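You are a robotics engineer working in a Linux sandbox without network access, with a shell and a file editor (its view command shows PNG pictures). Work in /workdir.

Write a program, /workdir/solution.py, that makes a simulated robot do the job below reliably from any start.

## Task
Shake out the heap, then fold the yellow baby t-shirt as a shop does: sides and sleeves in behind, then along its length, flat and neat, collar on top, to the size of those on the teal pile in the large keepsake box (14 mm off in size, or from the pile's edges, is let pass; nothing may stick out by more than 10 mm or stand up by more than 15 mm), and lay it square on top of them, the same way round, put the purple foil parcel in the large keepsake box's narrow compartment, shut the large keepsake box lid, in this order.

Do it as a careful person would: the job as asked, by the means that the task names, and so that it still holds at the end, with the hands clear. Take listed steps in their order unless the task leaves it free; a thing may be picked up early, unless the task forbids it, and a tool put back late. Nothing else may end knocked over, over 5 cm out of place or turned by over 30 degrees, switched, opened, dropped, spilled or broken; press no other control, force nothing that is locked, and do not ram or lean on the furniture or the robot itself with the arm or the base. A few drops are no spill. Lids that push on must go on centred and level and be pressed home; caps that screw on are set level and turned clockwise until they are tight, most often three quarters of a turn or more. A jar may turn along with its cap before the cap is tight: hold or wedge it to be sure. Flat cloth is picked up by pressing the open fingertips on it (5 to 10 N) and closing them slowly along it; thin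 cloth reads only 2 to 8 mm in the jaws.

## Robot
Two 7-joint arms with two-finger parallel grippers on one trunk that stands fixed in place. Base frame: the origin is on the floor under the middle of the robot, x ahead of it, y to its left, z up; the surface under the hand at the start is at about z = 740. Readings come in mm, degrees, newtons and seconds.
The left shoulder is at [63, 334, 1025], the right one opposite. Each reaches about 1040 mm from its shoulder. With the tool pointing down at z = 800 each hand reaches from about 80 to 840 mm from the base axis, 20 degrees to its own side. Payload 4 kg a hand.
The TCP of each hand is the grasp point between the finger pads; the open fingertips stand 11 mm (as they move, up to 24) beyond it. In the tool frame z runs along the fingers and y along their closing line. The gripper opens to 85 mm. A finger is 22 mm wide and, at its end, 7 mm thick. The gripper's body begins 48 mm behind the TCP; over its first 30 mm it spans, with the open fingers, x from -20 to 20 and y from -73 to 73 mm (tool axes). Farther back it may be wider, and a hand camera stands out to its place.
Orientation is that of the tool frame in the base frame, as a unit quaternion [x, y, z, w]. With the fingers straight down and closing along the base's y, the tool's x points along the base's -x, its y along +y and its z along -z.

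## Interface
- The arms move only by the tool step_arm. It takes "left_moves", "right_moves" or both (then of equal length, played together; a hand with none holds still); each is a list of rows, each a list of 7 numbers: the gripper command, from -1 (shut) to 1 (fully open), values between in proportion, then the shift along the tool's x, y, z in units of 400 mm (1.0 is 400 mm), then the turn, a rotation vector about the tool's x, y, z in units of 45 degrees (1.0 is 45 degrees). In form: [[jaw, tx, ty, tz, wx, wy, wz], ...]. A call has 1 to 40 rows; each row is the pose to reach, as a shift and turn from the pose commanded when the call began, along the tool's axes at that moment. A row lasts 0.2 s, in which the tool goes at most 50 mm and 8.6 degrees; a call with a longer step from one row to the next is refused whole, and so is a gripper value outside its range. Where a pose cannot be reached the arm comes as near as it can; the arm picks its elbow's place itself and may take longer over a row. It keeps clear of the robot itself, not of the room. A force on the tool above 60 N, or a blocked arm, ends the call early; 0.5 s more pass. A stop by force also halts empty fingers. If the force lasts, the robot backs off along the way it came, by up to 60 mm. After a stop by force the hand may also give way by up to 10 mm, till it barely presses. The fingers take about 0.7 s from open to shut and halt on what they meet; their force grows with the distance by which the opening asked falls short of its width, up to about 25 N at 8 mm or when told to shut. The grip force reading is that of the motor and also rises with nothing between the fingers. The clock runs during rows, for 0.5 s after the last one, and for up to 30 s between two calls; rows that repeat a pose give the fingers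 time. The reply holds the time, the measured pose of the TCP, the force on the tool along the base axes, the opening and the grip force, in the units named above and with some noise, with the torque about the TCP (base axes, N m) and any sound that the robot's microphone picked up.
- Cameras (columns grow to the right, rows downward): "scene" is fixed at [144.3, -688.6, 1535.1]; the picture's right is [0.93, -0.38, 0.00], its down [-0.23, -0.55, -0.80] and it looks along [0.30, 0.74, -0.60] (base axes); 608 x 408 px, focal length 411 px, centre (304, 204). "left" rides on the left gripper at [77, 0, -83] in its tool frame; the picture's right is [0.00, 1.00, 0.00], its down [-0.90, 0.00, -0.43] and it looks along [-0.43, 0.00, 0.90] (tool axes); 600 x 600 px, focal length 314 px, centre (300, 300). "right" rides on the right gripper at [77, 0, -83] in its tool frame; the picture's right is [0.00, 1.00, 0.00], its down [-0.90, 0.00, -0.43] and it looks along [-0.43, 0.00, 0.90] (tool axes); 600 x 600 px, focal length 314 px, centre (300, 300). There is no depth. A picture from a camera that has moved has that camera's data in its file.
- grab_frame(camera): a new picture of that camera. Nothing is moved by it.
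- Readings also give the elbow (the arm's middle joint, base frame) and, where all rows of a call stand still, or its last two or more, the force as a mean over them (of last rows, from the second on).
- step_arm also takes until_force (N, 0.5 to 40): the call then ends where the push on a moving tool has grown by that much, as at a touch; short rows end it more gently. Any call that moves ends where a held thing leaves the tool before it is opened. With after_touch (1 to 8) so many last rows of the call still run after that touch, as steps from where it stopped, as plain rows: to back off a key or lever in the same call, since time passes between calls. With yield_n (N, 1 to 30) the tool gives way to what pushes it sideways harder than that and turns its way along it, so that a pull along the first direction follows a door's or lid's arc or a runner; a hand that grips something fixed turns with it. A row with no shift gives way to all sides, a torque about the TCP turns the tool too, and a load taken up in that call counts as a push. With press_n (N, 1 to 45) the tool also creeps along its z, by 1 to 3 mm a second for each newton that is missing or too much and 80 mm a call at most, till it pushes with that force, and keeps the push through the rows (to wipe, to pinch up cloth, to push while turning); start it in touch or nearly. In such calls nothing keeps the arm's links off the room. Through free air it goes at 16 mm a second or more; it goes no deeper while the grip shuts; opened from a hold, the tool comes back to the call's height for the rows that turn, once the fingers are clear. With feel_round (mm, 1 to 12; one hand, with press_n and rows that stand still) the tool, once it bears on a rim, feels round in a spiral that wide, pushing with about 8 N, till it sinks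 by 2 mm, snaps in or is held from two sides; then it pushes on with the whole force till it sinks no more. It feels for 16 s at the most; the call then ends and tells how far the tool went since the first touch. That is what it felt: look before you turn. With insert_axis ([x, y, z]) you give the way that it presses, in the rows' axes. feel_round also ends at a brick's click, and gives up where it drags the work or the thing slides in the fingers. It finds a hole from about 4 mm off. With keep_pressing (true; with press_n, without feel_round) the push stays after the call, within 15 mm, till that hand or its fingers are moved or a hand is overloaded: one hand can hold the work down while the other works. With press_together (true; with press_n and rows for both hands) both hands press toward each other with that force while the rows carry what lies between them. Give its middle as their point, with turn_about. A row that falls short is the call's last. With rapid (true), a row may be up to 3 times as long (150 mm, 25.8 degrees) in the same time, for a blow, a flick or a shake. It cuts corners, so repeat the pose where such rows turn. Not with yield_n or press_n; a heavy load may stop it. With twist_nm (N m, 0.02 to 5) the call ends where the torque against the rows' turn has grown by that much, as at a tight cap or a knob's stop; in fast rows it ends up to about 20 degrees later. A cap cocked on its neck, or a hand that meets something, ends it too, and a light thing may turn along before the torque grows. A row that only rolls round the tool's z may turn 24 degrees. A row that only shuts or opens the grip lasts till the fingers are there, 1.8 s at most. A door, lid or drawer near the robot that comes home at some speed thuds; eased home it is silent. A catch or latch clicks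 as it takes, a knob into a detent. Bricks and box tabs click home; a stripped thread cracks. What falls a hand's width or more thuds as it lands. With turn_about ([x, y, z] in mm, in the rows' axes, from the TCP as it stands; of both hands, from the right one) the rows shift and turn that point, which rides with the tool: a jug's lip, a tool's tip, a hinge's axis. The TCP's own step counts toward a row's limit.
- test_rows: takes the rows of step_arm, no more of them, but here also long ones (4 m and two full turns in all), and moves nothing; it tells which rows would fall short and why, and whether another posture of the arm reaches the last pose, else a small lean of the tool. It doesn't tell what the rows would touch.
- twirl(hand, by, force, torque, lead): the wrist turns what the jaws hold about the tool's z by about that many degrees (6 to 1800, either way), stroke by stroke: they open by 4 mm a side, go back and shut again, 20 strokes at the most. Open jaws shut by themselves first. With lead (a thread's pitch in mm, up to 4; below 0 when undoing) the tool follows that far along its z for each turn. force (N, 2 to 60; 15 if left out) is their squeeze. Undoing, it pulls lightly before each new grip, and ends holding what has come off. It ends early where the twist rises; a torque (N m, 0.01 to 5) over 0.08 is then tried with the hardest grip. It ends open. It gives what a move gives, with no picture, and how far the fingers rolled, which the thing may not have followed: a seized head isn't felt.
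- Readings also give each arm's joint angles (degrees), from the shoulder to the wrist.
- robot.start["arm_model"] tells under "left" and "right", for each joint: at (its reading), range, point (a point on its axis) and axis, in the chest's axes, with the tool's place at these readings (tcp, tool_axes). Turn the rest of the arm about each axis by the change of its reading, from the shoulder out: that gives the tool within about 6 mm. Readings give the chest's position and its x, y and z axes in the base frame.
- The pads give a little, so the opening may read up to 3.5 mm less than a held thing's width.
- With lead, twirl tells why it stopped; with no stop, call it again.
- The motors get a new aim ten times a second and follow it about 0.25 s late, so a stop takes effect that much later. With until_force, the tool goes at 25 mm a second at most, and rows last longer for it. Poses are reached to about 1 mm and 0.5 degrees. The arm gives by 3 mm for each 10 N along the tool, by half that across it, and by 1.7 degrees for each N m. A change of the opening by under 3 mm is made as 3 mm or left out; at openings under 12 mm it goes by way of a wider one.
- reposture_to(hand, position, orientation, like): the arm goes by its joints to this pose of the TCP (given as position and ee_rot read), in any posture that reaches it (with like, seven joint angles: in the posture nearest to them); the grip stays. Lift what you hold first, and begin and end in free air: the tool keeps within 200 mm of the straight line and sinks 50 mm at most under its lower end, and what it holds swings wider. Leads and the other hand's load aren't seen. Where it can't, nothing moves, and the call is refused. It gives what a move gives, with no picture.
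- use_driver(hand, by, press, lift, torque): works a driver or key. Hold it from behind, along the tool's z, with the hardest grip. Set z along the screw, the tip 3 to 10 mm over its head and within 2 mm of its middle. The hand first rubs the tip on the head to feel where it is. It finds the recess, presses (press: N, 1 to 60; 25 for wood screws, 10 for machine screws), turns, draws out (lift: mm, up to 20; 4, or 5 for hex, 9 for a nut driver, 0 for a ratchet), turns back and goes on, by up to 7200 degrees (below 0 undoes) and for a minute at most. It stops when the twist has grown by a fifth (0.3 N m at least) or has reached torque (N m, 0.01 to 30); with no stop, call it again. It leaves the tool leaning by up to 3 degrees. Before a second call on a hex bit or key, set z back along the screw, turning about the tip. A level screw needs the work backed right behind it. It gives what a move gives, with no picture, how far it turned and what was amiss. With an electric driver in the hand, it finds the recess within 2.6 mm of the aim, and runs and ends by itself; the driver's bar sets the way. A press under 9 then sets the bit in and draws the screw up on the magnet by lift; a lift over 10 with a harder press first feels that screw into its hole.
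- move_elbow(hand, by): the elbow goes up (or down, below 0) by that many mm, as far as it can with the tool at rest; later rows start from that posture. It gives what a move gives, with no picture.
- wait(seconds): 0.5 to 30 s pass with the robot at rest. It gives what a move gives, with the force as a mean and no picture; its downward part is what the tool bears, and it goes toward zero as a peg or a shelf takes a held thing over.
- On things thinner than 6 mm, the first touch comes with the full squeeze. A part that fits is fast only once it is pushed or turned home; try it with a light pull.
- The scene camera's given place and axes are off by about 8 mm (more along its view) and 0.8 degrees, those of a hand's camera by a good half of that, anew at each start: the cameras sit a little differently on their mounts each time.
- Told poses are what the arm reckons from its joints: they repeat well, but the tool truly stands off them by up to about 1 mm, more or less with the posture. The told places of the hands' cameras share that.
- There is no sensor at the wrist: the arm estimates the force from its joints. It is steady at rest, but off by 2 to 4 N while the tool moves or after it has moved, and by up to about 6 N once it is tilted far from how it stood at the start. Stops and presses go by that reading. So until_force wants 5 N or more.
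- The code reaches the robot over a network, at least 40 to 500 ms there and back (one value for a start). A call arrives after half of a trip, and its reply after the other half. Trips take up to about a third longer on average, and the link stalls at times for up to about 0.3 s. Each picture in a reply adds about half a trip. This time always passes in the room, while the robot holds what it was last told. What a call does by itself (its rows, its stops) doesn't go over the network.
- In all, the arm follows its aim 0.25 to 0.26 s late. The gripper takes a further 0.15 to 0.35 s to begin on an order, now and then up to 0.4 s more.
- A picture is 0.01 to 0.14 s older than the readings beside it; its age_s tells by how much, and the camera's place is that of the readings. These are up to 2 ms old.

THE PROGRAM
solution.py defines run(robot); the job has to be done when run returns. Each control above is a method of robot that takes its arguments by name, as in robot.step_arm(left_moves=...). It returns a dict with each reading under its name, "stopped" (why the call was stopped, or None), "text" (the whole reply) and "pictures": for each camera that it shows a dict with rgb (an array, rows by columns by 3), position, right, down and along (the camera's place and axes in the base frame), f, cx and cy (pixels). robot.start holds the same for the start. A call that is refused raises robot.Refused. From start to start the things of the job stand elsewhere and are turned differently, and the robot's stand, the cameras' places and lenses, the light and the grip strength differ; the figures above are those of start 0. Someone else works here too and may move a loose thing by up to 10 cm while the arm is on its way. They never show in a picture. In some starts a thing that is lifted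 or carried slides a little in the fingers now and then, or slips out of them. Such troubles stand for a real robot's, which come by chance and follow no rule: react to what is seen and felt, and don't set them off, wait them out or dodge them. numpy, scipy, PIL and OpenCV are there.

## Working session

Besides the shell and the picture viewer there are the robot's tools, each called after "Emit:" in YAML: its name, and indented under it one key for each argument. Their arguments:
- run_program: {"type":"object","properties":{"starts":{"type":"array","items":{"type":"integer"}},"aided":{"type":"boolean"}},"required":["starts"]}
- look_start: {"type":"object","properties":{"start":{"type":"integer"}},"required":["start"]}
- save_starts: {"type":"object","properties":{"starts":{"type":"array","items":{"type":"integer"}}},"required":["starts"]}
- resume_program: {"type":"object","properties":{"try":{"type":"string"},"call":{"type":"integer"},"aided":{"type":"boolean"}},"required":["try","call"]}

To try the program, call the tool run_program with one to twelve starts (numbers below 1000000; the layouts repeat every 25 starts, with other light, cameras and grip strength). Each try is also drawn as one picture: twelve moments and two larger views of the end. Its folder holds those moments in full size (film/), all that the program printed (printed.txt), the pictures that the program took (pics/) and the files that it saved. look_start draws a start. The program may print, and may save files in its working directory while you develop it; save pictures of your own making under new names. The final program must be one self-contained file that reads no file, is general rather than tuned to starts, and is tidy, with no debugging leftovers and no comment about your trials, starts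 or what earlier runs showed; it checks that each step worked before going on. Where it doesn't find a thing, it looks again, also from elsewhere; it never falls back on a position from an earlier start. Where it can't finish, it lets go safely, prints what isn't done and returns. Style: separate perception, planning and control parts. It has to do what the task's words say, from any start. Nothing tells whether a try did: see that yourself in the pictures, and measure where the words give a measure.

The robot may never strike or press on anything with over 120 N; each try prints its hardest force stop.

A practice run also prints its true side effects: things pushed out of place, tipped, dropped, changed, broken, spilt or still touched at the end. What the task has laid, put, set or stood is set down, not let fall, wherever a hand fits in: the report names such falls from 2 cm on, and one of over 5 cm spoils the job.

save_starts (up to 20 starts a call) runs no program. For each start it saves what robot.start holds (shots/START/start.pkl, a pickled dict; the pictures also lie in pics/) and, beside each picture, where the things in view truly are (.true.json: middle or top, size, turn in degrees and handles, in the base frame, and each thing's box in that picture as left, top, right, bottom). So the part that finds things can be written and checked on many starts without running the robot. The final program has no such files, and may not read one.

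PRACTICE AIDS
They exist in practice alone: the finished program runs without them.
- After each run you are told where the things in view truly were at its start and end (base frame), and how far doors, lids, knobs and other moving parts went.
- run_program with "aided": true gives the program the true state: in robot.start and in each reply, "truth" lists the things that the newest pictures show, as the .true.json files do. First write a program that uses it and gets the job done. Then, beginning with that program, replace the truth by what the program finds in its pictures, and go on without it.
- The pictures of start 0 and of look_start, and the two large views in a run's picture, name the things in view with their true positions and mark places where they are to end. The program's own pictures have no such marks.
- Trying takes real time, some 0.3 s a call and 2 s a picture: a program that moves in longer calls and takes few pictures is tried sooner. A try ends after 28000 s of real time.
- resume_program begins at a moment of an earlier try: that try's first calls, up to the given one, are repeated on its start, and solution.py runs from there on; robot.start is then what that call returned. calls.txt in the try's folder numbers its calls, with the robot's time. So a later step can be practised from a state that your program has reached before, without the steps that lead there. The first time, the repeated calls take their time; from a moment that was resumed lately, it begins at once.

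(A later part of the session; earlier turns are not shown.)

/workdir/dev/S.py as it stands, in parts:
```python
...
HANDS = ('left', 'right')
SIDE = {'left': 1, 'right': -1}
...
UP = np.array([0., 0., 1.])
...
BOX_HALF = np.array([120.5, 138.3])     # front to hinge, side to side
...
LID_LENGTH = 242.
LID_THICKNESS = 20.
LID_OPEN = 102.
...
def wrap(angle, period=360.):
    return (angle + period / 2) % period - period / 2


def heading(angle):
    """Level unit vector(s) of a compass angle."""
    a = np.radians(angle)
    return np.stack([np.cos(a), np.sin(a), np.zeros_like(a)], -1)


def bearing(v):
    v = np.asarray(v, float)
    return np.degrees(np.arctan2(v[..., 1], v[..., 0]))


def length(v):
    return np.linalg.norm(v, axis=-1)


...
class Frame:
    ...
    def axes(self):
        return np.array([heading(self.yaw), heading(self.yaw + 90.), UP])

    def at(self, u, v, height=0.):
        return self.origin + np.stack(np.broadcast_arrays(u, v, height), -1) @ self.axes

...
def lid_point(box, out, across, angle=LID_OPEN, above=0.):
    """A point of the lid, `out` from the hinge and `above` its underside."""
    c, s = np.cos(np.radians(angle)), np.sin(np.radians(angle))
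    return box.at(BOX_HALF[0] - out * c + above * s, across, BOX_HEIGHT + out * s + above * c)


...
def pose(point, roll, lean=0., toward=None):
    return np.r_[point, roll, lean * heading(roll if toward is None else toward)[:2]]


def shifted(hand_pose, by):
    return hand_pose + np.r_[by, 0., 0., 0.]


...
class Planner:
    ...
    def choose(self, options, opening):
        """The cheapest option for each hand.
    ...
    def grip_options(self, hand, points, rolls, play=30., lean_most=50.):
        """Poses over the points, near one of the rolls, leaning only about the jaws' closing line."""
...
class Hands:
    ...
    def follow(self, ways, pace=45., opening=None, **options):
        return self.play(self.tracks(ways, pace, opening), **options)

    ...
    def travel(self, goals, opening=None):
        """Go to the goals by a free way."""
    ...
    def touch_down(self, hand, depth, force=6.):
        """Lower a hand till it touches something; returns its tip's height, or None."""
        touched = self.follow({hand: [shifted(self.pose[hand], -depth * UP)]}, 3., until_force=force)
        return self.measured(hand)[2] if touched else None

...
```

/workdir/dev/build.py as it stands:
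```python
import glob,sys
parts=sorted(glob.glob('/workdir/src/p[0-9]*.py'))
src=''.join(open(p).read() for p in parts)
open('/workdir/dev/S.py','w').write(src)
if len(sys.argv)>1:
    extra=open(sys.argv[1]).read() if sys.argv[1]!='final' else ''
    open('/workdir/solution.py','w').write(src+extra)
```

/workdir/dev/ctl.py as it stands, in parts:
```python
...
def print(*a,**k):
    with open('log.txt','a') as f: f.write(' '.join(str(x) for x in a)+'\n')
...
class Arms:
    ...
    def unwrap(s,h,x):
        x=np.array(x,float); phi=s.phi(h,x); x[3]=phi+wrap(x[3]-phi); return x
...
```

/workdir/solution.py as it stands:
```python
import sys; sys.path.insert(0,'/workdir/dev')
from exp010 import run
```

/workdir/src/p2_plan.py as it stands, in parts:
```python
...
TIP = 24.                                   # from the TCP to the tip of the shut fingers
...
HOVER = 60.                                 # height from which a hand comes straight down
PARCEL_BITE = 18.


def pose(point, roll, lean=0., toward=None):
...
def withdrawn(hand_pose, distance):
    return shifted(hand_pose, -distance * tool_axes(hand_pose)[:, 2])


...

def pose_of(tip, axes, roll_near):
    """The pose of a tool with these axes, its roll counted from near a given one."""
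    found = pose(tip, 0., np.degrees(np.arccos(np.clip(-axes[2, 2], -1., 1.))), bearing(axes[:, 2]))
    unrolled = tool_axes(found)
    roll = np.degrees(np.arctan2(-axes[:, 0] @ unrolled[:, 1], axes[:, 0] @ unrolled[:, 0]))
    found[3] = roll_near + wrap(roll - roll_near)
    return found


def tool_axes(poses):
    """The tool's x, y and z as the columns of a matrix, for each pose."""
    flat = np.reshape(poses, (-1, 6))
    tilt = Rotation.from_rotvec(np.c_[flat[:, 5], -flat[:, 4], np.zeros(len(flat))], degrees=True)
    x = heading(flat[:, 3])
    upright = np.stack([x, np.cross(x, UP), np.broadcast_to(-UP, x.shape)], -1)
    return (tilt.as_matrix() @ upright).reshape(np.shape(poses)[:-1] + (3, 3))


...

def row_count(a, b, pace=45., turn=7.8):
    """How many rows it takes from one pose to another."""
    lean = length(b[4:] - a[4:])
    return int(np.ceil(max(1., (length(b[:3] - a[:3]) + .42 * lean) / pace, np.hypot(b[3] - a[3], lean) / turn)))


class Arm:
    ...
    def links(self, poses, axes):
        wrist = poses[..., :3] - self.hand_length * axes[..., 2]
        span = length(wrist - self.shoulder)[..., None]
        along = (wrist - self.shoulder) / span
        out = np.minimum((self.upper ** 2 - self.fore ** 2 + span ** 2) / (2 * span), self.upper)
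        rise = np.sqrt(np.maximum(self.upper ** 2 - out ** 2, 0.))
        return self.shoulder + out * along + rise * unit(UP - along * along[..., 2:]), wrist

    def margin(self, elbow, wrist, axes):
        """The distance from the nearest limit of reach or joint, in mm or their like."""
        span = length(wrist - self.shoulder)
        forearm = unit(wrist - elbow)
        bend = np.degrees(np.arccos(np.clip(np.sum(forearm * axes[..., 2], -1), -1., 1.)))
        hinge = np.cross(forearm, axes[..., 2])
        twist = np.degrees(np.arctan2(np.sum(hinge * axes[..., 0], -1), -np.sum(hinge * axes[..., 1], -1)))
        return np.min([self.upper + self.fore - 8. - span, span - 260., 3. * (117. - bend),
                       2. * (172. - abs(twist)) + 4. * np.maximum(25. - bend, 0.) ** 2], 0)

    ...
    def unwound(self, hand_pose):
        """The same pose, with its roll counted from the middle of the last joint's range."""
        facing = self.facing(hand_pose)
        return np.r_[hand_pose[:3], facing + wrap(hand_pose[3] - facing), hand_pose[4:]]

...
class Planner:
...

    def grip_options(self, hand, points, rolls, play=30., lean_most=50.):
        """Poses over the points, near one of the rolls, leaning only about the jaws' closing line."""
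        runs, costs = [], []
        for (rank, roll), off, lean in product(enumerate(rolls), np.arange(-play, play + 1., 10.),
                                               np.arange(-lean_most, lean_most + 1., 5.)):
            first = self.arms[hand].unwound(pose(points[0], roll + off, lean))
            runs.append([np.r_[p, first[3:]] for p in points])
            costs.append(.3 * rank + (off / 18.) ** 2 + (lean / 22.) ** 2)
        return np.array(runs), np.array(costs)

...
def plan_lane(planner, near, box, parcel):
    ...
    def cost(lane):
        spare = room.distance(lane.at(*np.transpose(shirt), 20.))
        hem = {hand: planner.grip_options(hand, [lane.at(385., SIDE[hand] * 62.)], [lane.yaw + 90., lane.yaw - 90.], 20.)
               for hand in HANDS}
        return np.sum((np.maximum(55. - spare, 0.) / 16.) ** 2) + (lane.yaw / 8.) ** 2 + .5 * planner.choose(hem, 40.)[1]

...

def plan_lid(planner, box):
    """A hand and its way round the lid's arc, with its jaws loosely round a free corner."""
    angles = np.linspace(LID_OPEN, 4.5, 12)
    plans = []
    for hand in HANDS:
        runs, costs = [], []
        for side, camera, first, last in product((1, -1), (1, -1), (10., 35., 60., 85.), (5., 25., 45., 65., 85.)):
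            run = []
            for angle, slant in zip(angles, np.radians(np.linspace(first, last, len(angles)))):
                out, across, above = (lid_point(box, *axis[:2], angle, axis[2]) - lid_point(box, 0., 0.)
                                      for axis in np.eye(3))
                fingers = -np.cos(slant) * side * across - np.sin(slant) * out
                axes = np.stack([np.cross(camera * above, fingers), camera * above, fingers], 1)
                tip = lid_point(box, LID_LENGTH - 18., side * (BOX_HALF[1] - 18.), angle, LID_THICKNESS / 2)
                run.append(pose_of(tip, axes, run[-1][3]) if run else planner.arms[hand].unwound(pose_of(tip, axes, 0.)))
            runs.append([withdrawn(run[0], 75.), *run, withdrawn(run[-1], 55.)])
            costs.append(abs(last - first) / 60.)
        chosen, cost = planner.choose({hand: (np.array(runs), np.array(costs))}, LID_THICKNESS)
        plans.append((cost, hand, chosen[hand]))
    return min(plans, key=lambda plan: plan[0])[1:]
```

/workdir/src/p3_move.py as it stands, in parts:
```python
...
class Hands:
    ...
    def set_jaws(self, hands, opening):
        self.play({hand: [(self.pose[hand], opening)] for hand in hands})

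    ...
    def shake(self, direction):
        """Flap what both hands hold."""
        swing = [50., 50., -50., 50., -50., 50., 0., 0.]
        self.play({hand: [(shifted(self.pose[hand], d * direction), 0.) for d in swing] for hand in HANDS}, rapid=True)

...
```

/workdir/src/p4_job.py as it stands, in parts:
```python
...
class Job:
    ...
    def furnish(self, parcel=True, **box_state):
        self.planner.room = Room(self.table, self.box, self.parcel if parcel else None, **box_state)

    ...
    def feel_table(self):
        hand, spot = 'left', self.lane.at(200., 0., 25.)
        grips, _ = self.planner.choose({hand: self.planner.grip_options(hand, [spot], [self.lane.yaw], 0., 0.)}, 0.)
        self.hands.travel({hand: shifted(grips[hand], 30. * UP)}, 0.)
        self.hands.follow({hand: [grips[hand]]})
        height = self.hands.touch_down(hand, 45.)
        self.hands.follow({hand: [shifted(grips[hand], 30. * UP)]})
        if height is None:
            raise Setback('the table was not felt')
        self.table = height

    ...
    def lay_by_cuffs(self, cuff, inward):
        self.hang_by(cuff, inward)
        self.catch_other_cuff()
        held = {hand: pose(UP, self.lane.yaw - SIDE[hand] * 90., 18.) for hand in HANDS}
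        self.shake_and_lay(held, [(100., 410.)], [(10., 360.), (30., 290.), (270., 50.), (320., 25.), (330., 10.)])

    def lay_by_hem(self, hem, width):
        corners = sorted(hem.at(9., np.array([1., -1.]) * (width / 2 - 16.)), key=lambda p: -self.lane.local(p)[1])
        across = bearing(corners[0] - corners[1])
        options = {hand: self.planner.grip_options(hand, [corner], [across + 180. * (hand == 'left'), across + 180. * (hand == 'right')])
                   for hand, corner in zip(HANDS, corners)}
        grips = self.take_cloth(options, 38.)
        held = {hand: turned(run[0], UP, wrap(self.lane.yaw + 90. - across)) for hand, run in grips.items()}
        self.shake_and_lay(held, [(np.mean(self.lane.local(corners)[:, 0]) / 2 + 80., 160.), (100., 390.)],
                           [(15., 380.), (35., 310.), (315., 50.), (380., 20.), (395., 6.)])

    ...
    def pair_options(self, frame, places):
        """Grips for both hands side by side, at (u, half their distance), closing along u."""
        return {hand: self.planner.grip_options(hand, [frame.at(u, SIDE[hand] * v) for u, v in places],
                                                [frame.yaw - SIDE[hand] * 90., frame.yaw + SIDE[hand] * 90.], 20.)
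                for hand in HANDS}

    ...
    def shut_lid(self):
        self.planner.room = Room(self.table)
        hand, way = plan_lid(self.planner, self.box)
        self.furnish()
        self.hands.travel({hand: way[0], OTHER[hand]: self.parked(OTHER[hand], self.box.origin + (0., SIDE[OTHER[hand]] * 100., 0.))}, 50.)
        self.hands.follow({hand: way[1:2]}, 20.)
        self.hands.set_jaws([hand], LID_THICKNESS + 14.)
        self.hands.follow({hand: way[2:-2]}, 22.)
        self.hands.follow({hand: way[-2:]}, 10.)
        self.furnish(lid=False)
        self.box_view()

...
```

```bash
cd /workdir/dev && sed -i "s/^if len(sys.argv)>1:/if __name__=='__main__' and len(sys.argv)>1:/" build.py && python3 dry.py all 22 0
```

```text
Traceback (most recent call last):
  File "/workdir/dev/dry.py", line 94, in <module>
    for n in map(int,sys.argv[2:]): dry(n)
                                    ~~~^^^
  File "/workdir/dev/dry.py", line 85, in dry
    getattr(J,f)()
    ~~~~~~~~~~~~^^
  File "/workdir/dev/S.py", line 1091, in survey
    self.feel_table()
    ~~~~~~~~~~~~~~~^^
  File "/workdir/dev/S.py", line 1101, in feel_table
    self.hands.travel({hand: shifted(grips[hand], 30. * UP)}, 0.)
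    ~~~~~~~~~~~~~~~~~^^^^^^^^^^^^^^^^^^^^^^^^^^^^^^^^^^^^^^^^^^^^
  File "/workdir/dev/S.py", line 960, in travel
    goals = {hand: self.planner.arms[hand].unwound(goal) for hand, goal in goals.items()}
                   ~~~~~~~~~~~~~~~~~~~~~~~~~~~~~~~^^^^^^
  File "/workdir/dev/S.py", line 648, in unwound
    return np.r_[hand_pose[:3], facing + wrap(hand_pose[3] - facing), hand_pose[4:]]
                                              ~~~~~~~~~^^^
IndexError: index 3 is out of bounds for axis 0 with size 1
```

```bash
cd /workdir/dev && python3 - <<'E'
p=open('../src/p4_job.py').read()
p=p.replace('''        grips, _ = self.planner.choose({hand: self.planner.grip_options(hand, [spot], [self.lane.yaw], 0., 0.)}, 0.)
        self.hands.travel({hand: shifted(grips[hand], 30. * UP)}, 0.)
        self.hands.follow({hand: [grips[hand]]})
        height = self.hands.touch_down(hand, 45.)
        self.hands.follow({hand: [shifted(grips[hand], 30. * UP)]})
''','''        self.hands.travel({hand: pose(spot + 30. * UP, self.lane.yaw)}, 0.)
        above = self.hands.pose[hand]
        self.hands.follow({hand: [shifted(above, -35. * UP)]})
        height = self.hands.touch_down(hand, 40.)
        self.hands.follow({hand: [above]})
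''')
open('../src/p4_job.py','w').write(p)
E
python3 dry.py all 22 0
```

```text
22 lane [346.  80. 740.] 0.0 boxleft -191 calls 82 t 237 cpu 11 drift 142 
0 lane [352. 452. 740.] -8.0 boxleft 121 calls 82 t 239 cpu 10 drift 200 
     56 take_cloth<fold_in_half<fold_shirt {'room': -4}
```

```bash
cd /workdir/dev && export OMP_NUM_THREADS=1 OPENBLAS_NUM_THREADS=1 && (python3 dry.py all 1 2 3 4 5 6 7 8 9 10 11 12 > /tmp/d1.txt 2>&1 &) ; sleep 1; python3 dry.py all 13 14 15 16 17 18 19 20 21 23 24 > /tmp/d2.txt 2>&1; sleep 12; cat /tmp/d1.txt /tmp/d2.txt | sed 's/np.float64//g; s/array//g' | cut -c1-210
```

```text
1 lane [346. 183. 740.] 0.0 boxleft -87 calls 82 t 238 cpu 9 drift 83 
2 lane [349. 207. 740.] 0.0 boxleft -43 calls 92 t 254 cpu 10 drift 122 
     31 shake_and_lay<lay_by_hem<spread_shirt {'reach': ('right', 0, ([ 499.,   94., 1154.]), ([ 42.,  49.,   0.,  11.,  -4., 116.,  46.]))}
3 lane [298. 235. 740.] 8.0 boxleft 5 calls 82 t 240 cpu 8 drift 139 
     31 shake_and_lay<lay_by_hem<spread_shirt {'reach': ('right', 0, ([ 462.,  143., 1154.]), ([ 47.,  54., -41.,   2.,  35., 116.,  47.]))}
     64 lay_on_pile<stack_shirt {'room': 1}
4 lane [349. 126. 740.] 0.0 boxleft -124 calls 92 t 255 cpu 7 drift 26 
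5 lane [295. 277. 740.] 0.0 boxleft -53 calls 83 t 242 cpu 9 drift 185 
     51 take_cloth<turn_over<fold_side {'room': -21}
     52 turn_over<fold_side<fold_shirt {'room': -13}
     55 take_cloth<fold_in_half<fold_shirt {'reach': ('right', 15, ([690., 208., 823.]), ([ 36.,  82.,   8.,   2., -19.,  78.,  34.]))}
     56 take_cloth<fold_in_half<fold_shirt {'reach': ('right', 0, ([691., 208., 788.]), ([ 37.,  85.,  11.,   2., -22.,  76.,  35.])), 'room': 0}
     65 lay_on_pile<stack_shirt {'room': 2}
6 lane [343. 107. 740.] 0.0 boxleft -143 calls 92 t 256 cpu 7 drift 46 
     87 shut_lid {'reach': ('left', 14, ([ 783.,  -60., 1058.]), ([   7.,   82.,    2.,    2.,  -82.,   85., -108.]))}
     88 shut_lid {'reach': ('left', 0, ([ 782.,  -79., 1055.]), ([   8.,   82.,    4.,    2.,  -84.,   84., -108.]))}
     89 shut_lid {'reach': ('left', 0, ([ 781., -134., 1045.]), ([  13.,   83.,   28.,    2., -108.,   79., -109.]))}
7 lane [397. 266. 740.] -8.0 boxleft -44 calls 92 t 257 cpu 8 drift 166 
     51 take_cloth<turn_over<fold_side {'room': 2}
     55 take_cloth<fold_in_half<fold_shirt {'reach': ('right', 15, ([778., 140., 822.]), ([  28.,   83.,    8.,    2.,  -22.,   72., -145.])), 'room': -5}
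     56 take_cloth<fold_in_half<fold_shirt {'reach': ('right', 0, ([778., 140., 788.]), ([  29.,   86.,   17.,    2.,  -31.,   70., -144.])), 'room': -17}
     57 fold_in_half<fold_shirt<stack_shirt {'reach': ('right', 0, ([770., 141., 783.]), ([  31.,   86.,   84.,    2.,  -98.,   73., -144.])), 'room': -12}
8 lane [256. -43. 740.] 0.0 boxleft -293 calls 82 t 241 cpu 8 drift 331 
     64 lay_on_pile<stack_shirt {'room': -3}
9 lane [391. 238. 740.] 0.0 boxleft -33 calls 82 t 240 cpu 10 drift 51 
     77 shut_lid {'reach': ('right', 14, ([ 735., -381., 1068.]), ([-28.,  78.,   7.,   2., -80., 114., -92.]))}
     78 shut_lid {'reach': ('right', 0, ([ 763., -390., 1055.]), ([ -27.,   83.,   92.,    2., -174.,  112., -106.]))}
     79 shut_lid {'reach': ('right', 0, ([ 768., -334., 1045.]), ([ -22.,   83.,   93.,    2., -174.,  109., -106.]))}
10 lane [298. 313. 740.] 0.0 boxleft 63 calls 82 t 239 cpu 13 drift 54 
11 lane [340. -42. 740.] 8.0 boxleft -272 calls 82 t 242 cpu 12 drift 241 
13 lane [352. 183. 740.] 0.0 boxleft -87 calls 92 t 255 cpu 9 drift 76 
14 lane [205. 116. 740.] 8.0 boxleft -214 calls 83 t 248 cpu 9 drift 304 
     20 catch_other_cuff<lay_by_cuffs<spread_shirt {'long': ('left', 14, (7.0), (8.6))}
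     65 lay_on_pile<stack_shirt {'room': 2}
     81 shut_lid {'trunk': ('left', (-67.0))}
     82 shut_lid {'trunk': ('left', (-28.0))}
     83 inspect<box_view<shut_lid {'trunk': ('left', (-11.0))}
15 lane [394. 207. 740.] 0.0 boxleft -43 calls 82 t 237 cpu 9 drift 217 
     31 shake_and_lay<lay_by_hem<spread_shirt {'reach': ('right', 0, ([ 542.,   92., 1154.]), ([ 39.,  53.,  11.,   2., -15., 116.,  49.]))}
     77 shut_lid {'reach': ('left', 13, ([ 774.,   45., 1068.]), ([  -1.,   79.,    7.,    2.,  -83.,   96., -104.]))}
     78 shut_lid {'reach': ('left', 0, ([ 803.,   12., 1055.]), ([   2.,   82.,   55.,    2., -136.,   92., -108.]))}
     79 shut_lid {'reach': ('left', 0, ([ 799.,  -43., 1045.]), ([   7.,   84.,   95.,    2., -174.,   87., -109.]))}
     80 shut_lid {'reach': ('left', 0, ([ 782.,  -43., 1048.]), ([   7.,   83.,   94.,    2., -174.,   89., -105.]))}
16 lane [199. 553. 740.] -8.0 boxleft 283 calls 82 t 245 cpu 8 drift 78 
17 lane [286. 172. 740.] -8.0 boxleft -118 calls 82 t 237 cpu 8 drift 42 
18 lane [247. 269. 740.] 0.0 boxleft -21 calls 82 t 237 cpu 9 drift 24 
19 lane [295. 365. 740.] -8.0 boxleft 55 calls 82 t 238 cpu 8 drift 441 
     56 take_cloth<fold_in_half<fold_shirt {'room': -6}
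     80 shut_lid {'trunk': ('left', (-133.0))}
     81 shut_lid {'trunk': ('left', (-106.0))}
     82 inspect<box_view<shut_lid {'trunk': ('left', (-51.0))}
20 lane [304. 266. 740.] -8.0 boxleft -44 calls 82 t 244 cpu 7 drift 428 
     64 lay_on_pile<stack_shirt {'room': -1}
     80 shut_lid {'trunk': ('left', (-133.0))}
     81 shut_lid {'trunk': ('left', (-137.0))}
     82 inspect<box_view<shut_lid {'trunk': ('left', (-14.0))}
21 lane [349. 214. 740.] 0.0 boxleft -57 calls 82 t 239 cpu 7 drift 137 
     31 shake_and_lay<lay_by_hem<spread_shirt {'reach': ('right', 0, ([ 499.,  100., 1154.]), ([ 42.,  54., -59.,   2.,  53., 116.,  43.]))}
     77 shut_lid {'reach': ('left', 14, ([ 770.,   10., 1058.]), ([   1.,   82.,    8.,    2.,  -89.,   95., -107.]))}
     78 shut_lid {'reach': ('left', 0, ([ 768.,   -8., 1055.]), ([   3.,   82.,   15.,    2.,  -95.,   94., -107.]))}
     79 shut_lid {'reach': ('left', 0, ([ 762.,  -63., 1045.]), ([   8.,   83.,   35.,    2., -115.,   90., -107.]))}
23 lane [352. 242. 740.] -8.0 boxleft -68 calls 92 t 259 cpu 13 drift 493 
     31 shake_and_lay<lay_by_hem<spread_shirt {'reach': ('right', 0, ([ 485.,  109., 1154.]), ([ 45.,  49.,   4.,  11.,  -7., 116.,  36.]))}
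     56 take_cloth<fold_in_half<fold_shirt {'room': -8}
     57 fold_in_half<fold_shirt<stack_shirt {'room': 0}
     64 lay_on_pile<stack_shirt {'room': -2}
     90 shut_lid {'trunk': ('left', (-110.0))}
24 lane [247. 263. 740.] 0.0 boxleft 33 calls 82 t 237 cpu 13 drift 38 
     31 shake_and_lay<lay_by_hem<spread_shirt {'reach': ('right', 0, ([ 397.,  152., 1154.]), ([ 55.,  46.,   0.,  17.,  -0., 116.,  35.]))}
```

```bash
cd /workdir/dev && python3 - <<'E'
p=open('../src/p2_plan.py').read()
a=p.index('def pose_of'); b=p.index('def tool_axes')
p=p[:a]+'''def pose_of(tip, axes, roll_near=0.):
    """The poses of a tool with these axes, their roll counted from near a given one."""
    camera, fingers = axes[..., 0], axes[..., 2]
    lean = np.degrees(np.arccos(np.clip(-fingers[..., 2:], -1., 1.))) * heading(bearing(fingers))[..., :2]
    unrolled = tool_axes(np.concatenate([tip, 0. * lean[..., :1], lean], -1))
    roll = np.degrees(np.arctan2(-np.sum(camera * unrolled[..., 1], -1), np.sum(camera * unrolled[..., 0], -1)))
    return np.concatenate([tip, roll_near + wrap(roll[..., None] - roll_near), lean], -1)


'''+p[b:]
p=p.replace('''def row_count(a, b, pace=45., turn=7.8):''','''def row_count(a, b, pace=45., turn=8.4):''')
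p=p.replace('np.hypot(b[3] - a[3], lean) / turn','(abs(b[3] - a[3]) + lean) / turn')
p=p.replace('''span - 260., 3. * (117. - bend),
''','''span - 260., length(wrist[..., :2]) - 230., 3. * (117. - bend),
''')
a=p.index('def plan_lid')
p=p[:a]+'''def plan_lid(planner, box):
    """A hand and its way round the lid's arc, with its jaws loosely round a free corner."""
    angles, progress = np.linspace(LID_OPEN, 5.6, 12), np.linspace(0., 1., 12)[:, None]
    hinge = lid_point(box, 0., 0.)
    out, above = lid_point(box, 1., 0., angles) - hinge, lid_point(box, 0., 0., angles, 1.) - hinge
    runs, costs = [], []
    for side, camera, first, last, skew in product((1, -1), (1, -1), (10., 35., 60., 85.), (5., 25., 45., 65.), (0., 15., 30.)):
        slant, tilt = np.radians(first + progress * (last - first)), np.radians(skew) * (1. - progress)
        inward = -np.cos(slant) * side * box.axes[1] - np.sin(slant) * out
        fingers = np.cos(tilt) * inward + np.sin(tilt) * above
        closing = camera * (np.cos(tilt) * above - np.sin(tilt) * inward)
        tips = lid_point(box, LID_LENGTH - 18., side * (BOX_HALF[1] - 18.), angles, LID_THICKNESS / 2 + 9. * np.tan(tilt[:, 0]))
        run = pose_of(tips, np.stack([np.cross(closing, fingers), closing, fingers], -1))
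        run[:, 3] = np.unwrap(run[:, 3], period=360.)
        runs.append([withdrawn(run[0], 75.), *run, withdrawn(run[-1], 55.)])
        costs.append(abs(last - first) / 60. + (skew / 20.) ** 2)
    plans = [planner.choose({hand: (np.array(runs), np.array(costs))}, LID_JAWS) for hand in HANDS]
    (hand, run), = min(plans, key=lambda plan: plan[1])[0].items()
    return hand, run + (planner.arms[hand].unwound(run[0]) - run[0])
'''
p=p.replace("PARCEL_BITE = 18.\n","PARCEL_BITE = 18.\nLID_JAWS = 44.\n")
p=p.replace('''    def grip_options(self, hand, points, rolls, play=30., lean_most=50.):''','''    def grip_options(self, hand, points, rolls, play=40., lean_most=50.):''')
p=p.replace("costs.append(.3 * rank + (off / 18.) ** 2","costs.append(.3 * rank + (off / 24.) ** 2")
p=p.replace("[lane.yaw + 90., lane.yaw - 90.], 20.)","[lane.yaw + 90., lane.yaw - 90.])").replace("lane.at(385., SIDE","lane.at(395., SIDE")
open('../src/p2_plan.py','w').write(p)
p=open('../src/p3_move.py').read()
p=p.replace("swing = [50., 50., -50., 50., -50., 50., 0., 0.]","swing = [-100., 0., -100., 0., -100., 0., -50., -50.]").replace("pose_of(tip, axes, 0.)","pose_of(tip, axes)")
open('../src/p3_move.py','w').write(p)
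p=open('../src/p4_job.py').read()
p=p.replace("[(100., 410.)]","[(145., 410.)]").replace("(100., 390.)]","(145., 390.)]").replace("frame.yaw + SIDE[hand] * 90.], 20.)","frame.yaw + SIDE[hand] * 90.])").replace("LID_THICKNESS + 14.)","LID_JAWS)").replace("0.))}, 50.)\n        self.hands.follow({hand: way[1:2]}","0.))}, 60.)\n        self.hands.follow({hand: way[1:2]}")
open('../src/p4_job.py','w').write(p)
E
cat > tail.py <<'E'


# ---------------------------------------------------------------- dev only
import os, re, sys, time, pickle, traceback
np.set_printoptions(precision=1, suppress=True, linewidth=250)
START = int(re.search(r'start(\d+)', os.getcwd()).group(1))
REC = []
def log(*a):
    with open('log.txt', 'a') as f: f.write(' '.join(str(x) for x in a) + '\n')
def where():
    f = sys._getframe(); names = []
    while f:
        if isinstance(f.f_locals.get('self'), Job) and f.f_code.co_name[0] != '<': names.append(f.f_code.co_name)
        f = f.f_back
    return names
class Proxy:
    def __init__(s, r): s.r = r; s.start = r.start; s.Refused = r.Refused; s.n = 0; s.t0 = time.time(); s.job = None; s.t = 0
    def __getattr__(s, name):
        def call(**k):
            s.n += 1; w = where()
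            try: r = getattr(s.r, name)(**k)
            except s.Refused as e:
                log(s.n, 'REFUSED', name, w, e); s.n -= 1; raise
            head = '%d [%.0f|%.0f] %s' % (s.n, r.get('t', s.t), time.time() - s.t0, '<'.join(w[:3])); J = s.job
            if name == 'grab_frame':
                T = {t['name']: t for t in r.get('truth', [])}; c = k['camera']
                import copy
                REC.append(dict(n=s.n, cam=c, where=w, truth=T, mount=J.hands.mount[c].copy(),
                                state={a: (lambda v: (v.origin, v.yaw) if isinstance(v, Frame) else v)(getattr(J, a)) for a in ('table', 'bounds', 'box', 'pile', 'parcel', 'shirt', 'lane')},
                                pose=dict(J.hands.pose)))
                pickle.dump(REC, open('rec.pkl', 'wb')); log(head, 'PIC', c)
            else:
                s.t = r['t']; out = []
                for h in HANDS:
                    if h + '_moves' in k or k.get('hand') == h or name == 'wait':
                        R = Rotation.from_quat(r[h + '_ee_rot']).as_matrix(); x = pose_of(np.array(r[h + '_position']) + TIP * R[:, 2], R)
                        e = np.array(r[h + '_elbow']) - J.planner.arms[h].links(x, R)[0]
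                        out.append('%s%s F%s w%.1f el%.0f q%s' % (h[0], x, np.array(r[h + '_ft_force']), r[h + '_gripper_width'], length(e), np.array(r[h + '_joint angles']).round().astype(int)))
                notes = [l for l in r['text'].split('\n') if re.search('reach|sound|short|left the|heard|clear of', l)]
                log(head, name[:4], len(k.get('left_moves', k.get('right_moves', []))), *out, 'STOP ' + str(r['stopped']) if r['stopped'] else '', *['!! ' + l for l in notes])
            return r
        return call
def run(robot):
    P = Proxy(robot); job = P.job = Job(P)
    for step in variant(job):
        try: getattr(job, step)()
        except Exception as e:
            log('FAILED', step, traceback.format_exc()); print('FAILED', step, repr(e)[:100])
            if step == 'survey': return
            try:
                job.hands.set_jaws(HANDS, 60.); job.hands.follow({h: [shifted(job.hands.pose[h], 60 * UP)] for h in HANDS}); job.furnish()
            except Exception: pass
E
cat > mk.sh <<'E'
#!/bin/bash
# usage: mk.sh variantfile
cd /workdir/dev && cat tail.py $1 > /tmp/tail_all.py && python3 build.py /tmp/tail_all.py && python3 -m py_compile /workdir/solution.py && echo built
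E
chmod +x mk.sh; cat > v.py <<'E'
def variant(job): return ['survey', 'stow_parcel', 'shut_lid']
E
export OMP_NUM_THREADS=1 OPENBLAS_NUM_THREADS=1; python3 build.py; (python3 dry.py all 0 2 3 5 6 7 9 12 > /tmp/d1.txt 2>&1 &) ; sleep 1; python3 dry.py all 14 15 16 19 20 21 23 24 > /tmp/d2.txt 2>&1; sleep 8; cat /tmp/d1.txt /tmp/d2.txt | sed 's/np.float64//g; s/array//g' | cut -c1-210
```

```text
0 lane [352. 432. 740.] -8.0 boxleft 121 calls 82 t 242 cpu 14 drift 112 
2 lane [349. 207. 740.] 0.0 boxleft -43 calls 92 t 257 cpu 12 drift 122 
3 lane [298. 235. 740.] 8.0 boxleft 5 calls 82 t 243 cpu 12 drift 73 
     64 lay_on_pile<stack_shirt {'room': 1}
5 lane [295. 197. 740.] 8.0 boxleft -53 calls 82 t 245 cpu 13 drift 382 
     56 take_cloth<fold_in_half<fold_shirt {'room': -1}
     64 lay_on_pile<stack_shirt {'room': 2}
     77 shut_lid {'trunk': ('right', (-9.0)), 'gap': 1}
     78 shut_lid {'gap': 0}
     80 shut_lid {'trunk': ('right', (-66.0))}
6 lane [343. 127. 740.] 0.0 boxleft -143 calls 92 t 257 cpu 14 drift 74 
7 lane [397. 246. 740.] -8.0 boxleft -44 calls 92 t 259 cpu 15 drift 35 
9 lane [391. 238. 740.] 0.0 boxleft -33 calls 82 t 243 cpu 16 drift 174 
12 lane [403. 247. 740.] 0.0 boxleft -23 calls 92 t 259 cpu 15 drift 71 
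14 lane [205. 116. 740.] 8.0 boxleft -214 calls 83 t 250 cpu 14 drift 304 
     63 lay_on_pile<stack_shirt {'trunk': ('left', (-15.0))}
     65 lay_on_pile<stack_shirt {'room': 2}
15 lane [394. 207. 740.] 0.0 boxleft -43 calls 82 t 240 cpu 13 drift 195 
16 lane [199. 533. 740.] 0.0 boxleft 283 calls 82 t 248 cpu 14 drift 85 
     57 fold_in_half<fold_shirt<stack_shirt {'trunk': ('right', (-11.0))}
     58 fold_in_half<fold_shirt<stack_shirt {'trunk': ('right', (-26.0))}
19 lane [295. 325. 740.] 0.0 boxleft 55 calls 82 t 242 cpu 13 drift 30 
20 lane [304. 246. 740.] 0.0 boxleft -44 calls 82 t 248 cpu 14 drift 136 
     64 lay_on_pile<stack_shirt {'room': -1}
21 lane [349. 214. 740.] 0.0 boxleft -57 calls 82 t 242 cpu 15 drift 95 
23 lane [352. 262. 740.] 8.0 boxleft -68 calls 92 t 263 cpu 14 drift 101 
24 lane [247. 263. 740.] 0.0 boxleft 33 calls 82 t 239 cpu 15 drift 38 
```

```bash
cd /workdir/dev && cat > v.py <<'E'
def variant(job): return ['survey', 'stack_shirt', 'stow_parcel', 'shut_lid']
E
./mk.sh v.py
```

```text
built
```

Emit:
run_program:
  starts: [2000,2003,2005,2007,2008,2011,2012,2014,2016,2019,2022,2023]
  aided: true

```text
start 2000: the program ran to its end; ended at 130 s after 57 calls; force stops 0; side effects: baby parcel broken; baby box was pushed out of place; picture: runs/011_start2000/film.png
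truly, at the start (base frame, mm): yellow baby t-shirt middle [531.0, -338.0, 772.0], its own corners (two of the hem, then the upper outer ends) [[484.0, -292.0, 742.0], [507.0, -327.0, 742.0], [501.0, -426.0, 745.0], [613.0, -280.0, 741.0]], the middle of its top edge [594.0, -404.0, 749.0], 25% lying open; purple foil parcel middle [548.0, 708.0, 758.0], turned 36.0 degrees; large keepsake box's narrow compartment top [505.0, -117.0, 782.0], turned -94.0 degrees; large keepsake box lid middle [668.0, -27.0, 942.0], turned to 102.0 degrees (shut 0.0, open 102.0); folded teal t-shirt middle [511.0, 16.0, 774.0], turned -94.0 degrees
truly, at the end (base frame, mm): yellow baby t-shirt middle [438.0, 158.0, 756.0], its own corners (two of the hem, then the upper outer ends) [[413.0, 192.0, 742.0], [469.0, 182.0, 771.0], [346.0, 23.0, 708.0], [532.0, 191.0, 766.0]], the middle of its top edge [476.0, 118.0, 745.0], 33% lying open; purple foil parcel middle [547.0, 709.0, 758.0], turned 35.0 degrees; large keepsake box's narrow compartment top [519.0, -211.0, 782.0], turned -96.0 degrees; large keepsake box lid middle [685.0, -126.0, 942.0], turned to 102.0 degrees (shut 0.0, open 102.0); folded teal t-shirt middle [528.0, -75.0, 774.0], turned -96.0 degrees; large keepsake box middle [529.0, -110.0, 782.0], turned -96.0 degrees; folded teal t-shirt middle [532.0, -80.0, 754.0], turned -97.0 degrees
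truly, parts that move: large keepsake box lid turns from 0 (shut) to 102 (open) degrees: 102 at the start, 102 to 102 on the way, 102 at the end
FAILED stack_shirt Setback('a move ended early: stopped in row 1 (left hand): the held thing left the tool; the command
FAILED stow_parcel Setback('the parcel was missed')

start 2003: the program ran to its end; ended at 195 s after 76 calls; force stops 0; side effects: none; picture: runs/011_start2003/film.png
truly, at the start (base frame, mm): yellow baby t-shirt middle [444.0, -505.0, 772.0], its own corners (two of the hem, then the upper outer ends) [[418.0, -444.0, 742.0], [426.0, -486.0, 742.0], [383.0, -575.0, 745.0], [542.0, -484.0, 741.0]], the middle of its top edge [477.0, -591.0, 749.0], 25% lying open; purple foil parcel middle [482.0, 519.0, 758.0], turned -99.0 degrees; large keepsake box's narrow compartment top [497.0, -208.0, 782.0], turned -117.0 degrees; large keepsake box lid middle [682.0, -188.0, 942.0], turned to 102.0 degrees (shut 0.0, open 102.0)
truly, at the end (base frame, mm): yellow baby t-shirt middle [376.0, 137.0, 763.0], its own corners (two of the hem, then the upper outer ends) [[468.0, 212.0, 747.0], [409.0, 175.0, 763.0], [281.0, 62.0, 715.0], [381.0, 55.0, 750.0]], the middle of its top edge [435.0, 131.0, 742.0], 26% lying open; purple foil parcel middle [530.0, 552.0, 760.0], turned -60.0 degrees; large keepsake box lid middle [542.0, -117.0, 834.0], turned to -0.0 degrees (shut 0.0, open 102.0); large keepsake box middle [542.0, -117.0, 782.0], turned -117.0 degrees
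truly, parts that move: large keepsake box lid turns from 0 (shut) to 102 (open) degrees: 102 at the start, -0 to 102 on the way, -0 at the end
FAILED stack_shirt Setback('the hanging shirt was not caught')
FAILED stow_parcel Setback('the parcel was missed')

start 2005: the program ran to its end; ended at 199 s after 69 calls; force stops 0; side effects: baby parcel broken; picture: runs/011_start2005/film.png
truly, at the start (base frame, mm): yellow baby t-shirt middle [561.0, -514.0, 772.0], its own corners (two of the hem, then the upper outer ends) [[551.0, -448.0, 742.0], [548.0, -491.0, 742.0], [484.0, -567.0, 745.0], [661.0, -517.0, 741.0]], the middle of its top edge [572.0, -605.0, 749.0], 25% lying open; purple foil parcel middle [464.0, 485.0, 758.0], turned 50.0 degrees; large keepsake box's narrow compartment top [577.0, -266.0, 782.0], turned -63.0 degrees; large keepsake box lid middle [670.0, -104.0, 942.0], turned to 102.0 degrees (shut 0.0, open 102.0)
truly, at the end (base frame, mm): yellow baby t-shirt middle [546.0, 236.0, 745.0], its own corners (two of the hem, then the upper outer ends) [[670.0, 344.0, 758.0], [704.0, 146.0, 744.0], [473.0, 29.0, 744.0], [447.0, 415.0, 745.0]], the middle of its top edge [389.0, 232.0, 742.0], 90% lying open; purple foil parcel middle [464.0, 486.0, 758.0], turned 50.0 degrees; large keepsake box's narrow compartment top [578.0, -270.0, 782.0], turned -64.0 degrees; large keepsake box lid middle [673.0, -110.0, 942.0], turned to 102.0 degrees (shut 0.0, open 102.0); folded teal t-shirt middle [516.0, -151.0, 774.0], turned -63.0 degrees; folded teal t-shirt middle [519.0, -146.0, 754.0], turned -64.0 degrees; large keepsake box middle [533.0, -179.0, 782.0], turned -64.0 degrees
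truly, parts that move: large keepsake box lid turns from 0 (shut) to 102 (open) degrees: 102 at the start, 102 to 102 on the way, 102 at the end
FAILED stack_shirt Setback('a move ended early: stopped in row 8 (right hand): the arm was blocked; the commanded pose 
FAILED stow_parcel Setback('the parcel was missed')
FAILED shut_lid Setback('a move ended early: out of reach')

start 2007: the program ran to its end; ended at 373 s after 127 calls; force stops 0; side effects: baby parcel broken; picture: runs/011_start2007/film.png
truly, at the start (base frame, mm): yellow baby t-shirt middle [523.0, -474.0, 772.0], its own corners (two of the hem, then the upper outer ends) [[505.0, -410.0, 742.0], [507.0, -453.0, 742.0], [452.0, -536.0, 745.0], [622.0, -466.0, 741.0]], the middle of its top edge [543.0, -564.0, 749.0], 25% lying open; purple foil parcel middle [579.0, 473.0, 758.0], turned -36.0 degrees; large keepsake box's narrow compartment top [602.0, -278.0, 782.0], turned -78.0 degrees; large keepsake box lid middle [734.0, -146.0, 942.0], turned to 102.0 degrees (shut 0.0, open 102.0)
truly, at the end (base frame, mm): purple foil parcel middle [605.0, -274.0, 800.0], turned 10.0 degrees; large keepsake box lid middle [584.0, -178.0, 834.0], turned to -0.0 degrees (shut 0.0, open 102.0); large keepsake box middle [584.0, -178.0, 782.0], turned -80.0 degrees
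truly, parts that move: large keepsake box lid turns from 0 (shut) to 102 (open) degrees: 102 at the start, -0 to 102 on the way, -0 at the end

start 2008: the program ran to its end; ended at 329 s after 114 calls; force stops 0; side effects: baby parcel broken; picture: runs/011_start2008/film.png
truly, at the start (base frame, mm): yellow baby t-shirt middle [477.0, -741.0, 772.0], its own corners (two of the hem, then the upper outer ends) [[439.0, -686.0, 742.0], [455.0, -725.0, 742.0], [430.0, -822.0, 745.0], [568.0, -700.0, 741.0]], the middle of its top edge [525.0, -818.0, 749.0], 24% lying open; purple foil parcel middle [462.0, 224.0, 758.0], turned 38.0 degrees; large keepsake box's narrow compartment top [543.0, -525.0, 782.0], turned -76.0 degrees; large keepsake box lid middle [670.0, -388.0, 942.0], turned to 102.0 degrees (shut 0.0, open 102.0); folded teal t-shirt middle [507.0, -397.0, 774.0], turned -75.0 degrees
truly, at the end (base frame, mm): purple foil parcel middle [544.0, -526.0, 800.0], turned 14.0 degrees; large keepsake box lid middle [517.0, -429.0, 834.0], turned to -0.0 degrees (shut 0.0, open 102.0); large keepsake box middle [518.0, -429.0, 782.0], turned -76.0 degrees
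truly, parts that move: large keepsake box lid turns from 0 (shut) to 102 (open) degrees: 102 at the start, -0 to 102 on the way, -0 at the end

start 2011: the program ran to its end; ended at 315 s after 107 calls; force stops 0; side effects: baby parcel broken; picture: runs/011_start2011/film.png
truly, at the start (base frame, mm): yellow baby t-shirt middle [557.0, -712.0, 772.0], its own corners (two of the hem, then the upper outer ends) [[515.0, -661.0, 742.0], [534.0, -698.0, 742.0], [518.0, -796.0, 745.0], [645.0, -663.0, 741.0]], the middle of its top edge [613.0, -784.0, 749.0], 25% lying open; purple foil parcel middle [523.0, 241.0, 758.0], turned 82.0 degrees; large keepsake box's narrow compartment top [584.0, -511.0, 782.0], turned -89.0 degrees; large keepsake box lid middle [738.0, -407.0, 942.0], turned to 102.0 degrees (shut 0.0, open 102.0)
truly, at the end (base frame, mm): purple foil parcel middle [524.0, 241.0, 758.0], turned 83.0 degrees; large keepsake box lid middle [581.0, -410.0, 834.0], turned to -0.0 degrees (shut 0.0, open 102.0); large keepsake box middle [582.0, -410.0, 782.0], turned -89.0 degrees
truly, parts that move: large keepsake box lid turns from 0 (shut) to 102 (open) degrees: 102 at the start, -0 to 102 on the way, -0 at the end
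FAILED stow_parcel Setback('the parcel was missed')

start 2012: the program ran to its end; ended at 425 s after 144 calls; force stops 0; side effects: none; picture: runs/011_start2012/film.png
truly, at the start (base frame, mm): yellow baby t-shirt middle [621.0, -507.0, 772.0], its own corners (two of the hem, then the upper outer ends) [[594.0, -447.0, 742.0], [603.0, -488.0, 742.0], [561.0, -579.0, 745.0], [719.0, -484.0, 741.0]], the middle of its top edge [655.0, -592.0, 749.0], 25% lying open; purple foil parcel middle [630.0, 536.0, 758.0], turned 161.0 degrees; large keepsake box's narrow compartment top [667.0, -259.0, 782.0], turned -81.0 degrees; large keepsake box lid middle [804.0, -133.0, 942.0], turned to 102.0 degrees (shut 0.0, open 102.0)
truly, at the end (base frame, mm): purple foil parcel middle [665.0, -259.0, 800.0], turned -170.0 degrees; large keepsake box lid middle [649.0, -160.0, 834.0], turned to -0.0 degrees (shut 0.0, open 102.0); large keepsake box middle [649.0, -160.0, 782.0], turned -81.0 degrees
truly, parts that move: large keepsake box lid turns from 0 (shut) to 102 (open) degrees: 102 at the start, -0 to 102 on the way, -0 at the end

start 2014: the program ran to its end; ended at 150 s after 63 calls; force stops 0; side effects: none; picture: runs/011_start2014/film.png
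truly, at the start (base frame, mm): yellow baby t-shirt middle [399.0, -679.0, 772.0], its own corners (two of the hem, then the upper outer ends) [[378.0, -616.0, 742.0], [382.0, -658.0, 742.0], [332.0, -744.0, 745.0], [498.0, -666.0, 741.0]], the middle of its top edge [424.0, -767.0, 749.0], 24% lying open; purple foil parcel middle [423.0, 278.0, 758.0], turned 43.0 degrees; large keepsake box's narrow compartment top [416.0, -444.0, 782.0], turned -74.0 degrees; large keepsake box lid middle [538.0, -304.0, 942.0], turned to 102.0 degrees (shut 0.0, open 102.0); large keepsake box middle [388.0, -347.0, 782.0], turned -74.0 degrees; folded teal t-shirt middle [376.0, -317.0, 774.0], turned -74.0 degrees; folded teal t-shirt middle [381.0, -311.0, 754.0], turned -74.0 degrees
truly, at the end (base frame, mm): yellow baby t-shirt middle [340.0, 155.0, 760.0], its own corners (two of the hem, then the upper outer ends) [[319.0, 236.0, 742.0], [331.0, 152.0, 749.0], [350.0, 14.0, 741.0], [330.0, 244.0, 746.0]], the middle of its top edge [382.0, 164.0, 749.0], 31% lying open; purple foil parcel middle [417.0, -444.0, 800.0], turned 16.0 degrees; large keepsake box's narrow compartment top [416.0, -445.0, 782.0], turned -74.0 degrees; large keepsake box lid middle [387.0, -348.0, 834.0], turned to -0.0 degrees (shut 0.0, open 102.0); large keepsake box middle [388.0, -348.0, 782.0], turned -74.0 degrees
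truly, parts that move: large keepsake box lid turns from 0 (shut) to 102 (open) degrees: 102 at the start, -0 to 102 on the way, -0 at the end
FAILED stack_shirt Setback('there is no free way for the hands')
FAILED shut_lid Setback('a move ended early: out of reach')

start 2016: the program ran to its end; ended at 157 s after 62 calls; force stops 0; side effects: baby parcel broken; baby box was pushed out of place; picture: runs/011_start2016/film.png
truly, at the start (base frame, mm): yellow baby t-shirt middle [347.0, -197.0, 772.0], its own corners (two of the hem, then the upper outer ends) [[297.0, -154.0, 742.0], [322.0, -188.0, 742.0], [322.0, -287.0, 745.0], [425.0, -136.0, 741.0]], the middle of its top edge [413.0, -260.0, 749.0], 25% lying open; purple foil parcel middle [375.0, 815.0, 758.0], turned -73.0 degrees; large keepsake box's narrow compartment top [435.0, 45.0, 782.0], turned -88.0 degrees; large keepsake box lid middle [588.0, 151.0, 942.0], turned to 102.0 degrees (shut 0.0, open 102.0); folded teal t-shirt middle [428.0, 178.0, 774.0], turned -88.0 degrees; large keepsake box middle [432.0, 146.0, 782.0], turned -88.0 degrees; folded teal t-shirt middle [434.0, 179.0, 754.0], turned -89.0 degrees
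truly, at the end (base frame, mm): yellow baby t-shirt middle [345.0, 170.0, 772.0], its own corners (two of the hem, then the upper outer ends) [[247.0, 125.0, 742.0], [352.0, 198.0, 755.0], [372.0, 114.0, 779.0], [365.0, 204.0, 741.0]], the middle of its top edge [350.0, 104.0, 781.0], 22% lying open; purple foil parcel middle [378.0, 815.0, 758.0], turned -73.0 degrees; large keepsake box's narrow compartment top [476.0, -136.0, 782.0], turned -91.0 degrees; large keepsake box lid middle [634.0, -38.0, 942.0], turned to 102.0 degrees (shut 0.0, open 102.0); large keepsake box middle [478.0, -35.0, 782.0], turned -91.0 degrees; folded teal t-shirt middle [473.0, -4.0, 774.0], turned -90.0 degrees; folded teal t-shirt middle [477.0, -4.0, 754.0], turned -91.0 degrees
truly, parts that move: large keepsake box lid turns from 0 (shut) to 102 (open) degrees: 102 at the start, 102 to 102 on the way, 102 at the end
FAILED stack_shirt Setback('a move ended early: stopped in row 1 (left hand): the held thing left the tool; the command
FAILED stow_parcel Setback('the parcel was missed')
FAILED shut_lid Setback('a move ended early: out of reach')

start 2019: the program ran to its end; ended at 294 s after 107 calls; force stops 1, the hardest at 63 N; side effects: baby parcel broken; baby box was pushed out of place; picture: runs/011_start2019/film.png
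truly, at the start (base frame, mm): yellow baby t-shirt middle [487.0, -445.0, 772.0], its own corners (two of the hem, then the upper outer ends) [[433.0, -406.0, 742.0], [461.0, -437.0, 742.0], [469.0, -537.0, 745.0], [560.0, -377.0, 741.0]], the middle of its top edge [558.0, -503.0, 749.0], 25% lying open; purple foil parcel middle [493.0, 596.0, 758.0], turned -172.0 degrees; large keepsake box's narrow compartment top [555.0, -175.0, 782.0], turned -74.0 degrees; large keepsake box lid middle [677.0, -34.0, 942.0], turned to 102.0 degrees (shut 0.0, open 102.0)
truly, at the end (base frame, mm): yellow baby t-shirt middle [492.0, 330.0, 753.0], its own corners (two of the hem, then the upper outer ends) [[408.0, 364.0, 748.0], [411.0, 313.0, 745.0], [507.0, 353.0, 758.0], [485.0, 309.0, 756.0]], the middle of its top edge [406.0, 344.0, 742.0], 28% lying open; purple foil parcel middle [494.0, 595.0, 758.0], turned -172.0 degrees; large keepsake box lid middle [491.0, -213.0, 834.0], turned to -0.0 degrees (shut 0.0, open 102.0); large keepsake box middle [492.0, -212.0, 782.0], turned -46.0 degrees
truly, parts that move: large keepsake box lid turns from 0 (shut) to 102 (open) degrees: 102 at the start, -0 to 102 on the way, -0 at the end
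FAILED stack_shirt Setback('the box and its pile could not be measured')
FAILED stow_parcel Setback('the parcel was missed')
FAILED shut_lid Setback('a move ended early: stopped in row 9 (right hand): the force on the tool passed its limit a

start 2022: the program ran to its end; ended at 207 s after 74 calls; force stops 0; side effects: baby parcel broken; picture: runs/011_start2022/film.png
truly, at the start (base frame, mm): yellow baby t-shirt middle [473.0, -601.0, 772.0], its own corners (two of the hem, then the upper outer ends) [[431.0, -550.0, 742.0], [450.0, -587.0, 742.0], [434.0, -685.0, 745.0], [561.0, -553.0, 741.0]], the middle of its top edge [528.0, -674.0, 749.0], 25% lying open; purple foil parcel middle [526.0, 393.0, 758.0], turned -150.0 degrees; large keepsake box's narrow compartment top [573.0, -426.0, 782.0], turned -80.0 degrees; large keepsake box lid middle [709.0, -298.0, 942.0], turned to 102.0 degrees (shut 0.0, open 102.0)
truly, at the end (base frame, mm): yellow baby t-shirt middle [588.0, 78.0, 746.0], its own corners (two of the hem, then the upper outer ends) [[663.0, 95.0, 765.0], [746.0, -5.0, 746.0], [510.0, -116.0, 741.0], [518.0, 271.0, 742.0]], the middle of its top edge [438.0, 87.0, 742.0], 82% lying open; purple foil parcel middle [527.0, 394.0, 758.0], turned -150.0 degrees; large keepsake box lid middle [554.0, -325.0, 834.0], turned to -0.0 degrees (shut 0.0, open 102.0); large keepsake box middle [555.0, -325.0, 782.0], turned -80.0 degrees
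truly, parts that move: large keepsake box lid turns from 0 (shut) to 102 (open) degrees: 102 at the start, -0 to 102 on the way, -0 at the end
FAILED stack_shirt Setback('a move ended early: stopped in row 5 (right hand): the held thing left the tool; the comman
FAILED stow_parcel Setback('the parcel was missed')

start 2023: the program ran to its end; ended at 368 s after 124 calls; force stops 0; side effects: baby parcel broken; picture: runs/011_start2023/film.png
truly, at the start (base frame, mm): yellow baby t-shirt middle [465.0, -517.0, 772.0], its own corners (two of the hem, then the upper outer ends) [[441.0, -455.0, 742.0], [448.0, -497.0, 742.0], [400.0, -584.0, 745.0], [563.0, -499.0, 741.0]], the middle of its top edge [494.0, -604.0, 749.0], 25% lying open; purple foil parcel middle [586.0, 419.0, 758.0], turned -58.0 degrees; large keepsake box's narrow compartment top [636.0, -291.0, 782.0], turned -69.0 degrees; large keepsake box lid middle [744.0, -140.0, 942.0], turned to 102.0 degrees (shut 0.0, open 102.0)
truly, at the end (base frame, mm): purple foil parcel middle [587.0, 419.0, 758.0], turned -58.0 degrees; large keepsake box lid middle [603.0, -193.0, 834.0], turned to -0.0 degrees (shut 0.0, open 102.0); large keepsake box middle [604.0, -193.0, 782.0], turned -72.0 degrees
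truly, parts that move: large keepsake box lid turns from 0 (shut) to 102 (open) degrees: 102 at the start, -0 to 102 on the way, -0 at the end
FAILED stow_parcel Setback('the parcel was missed')
```

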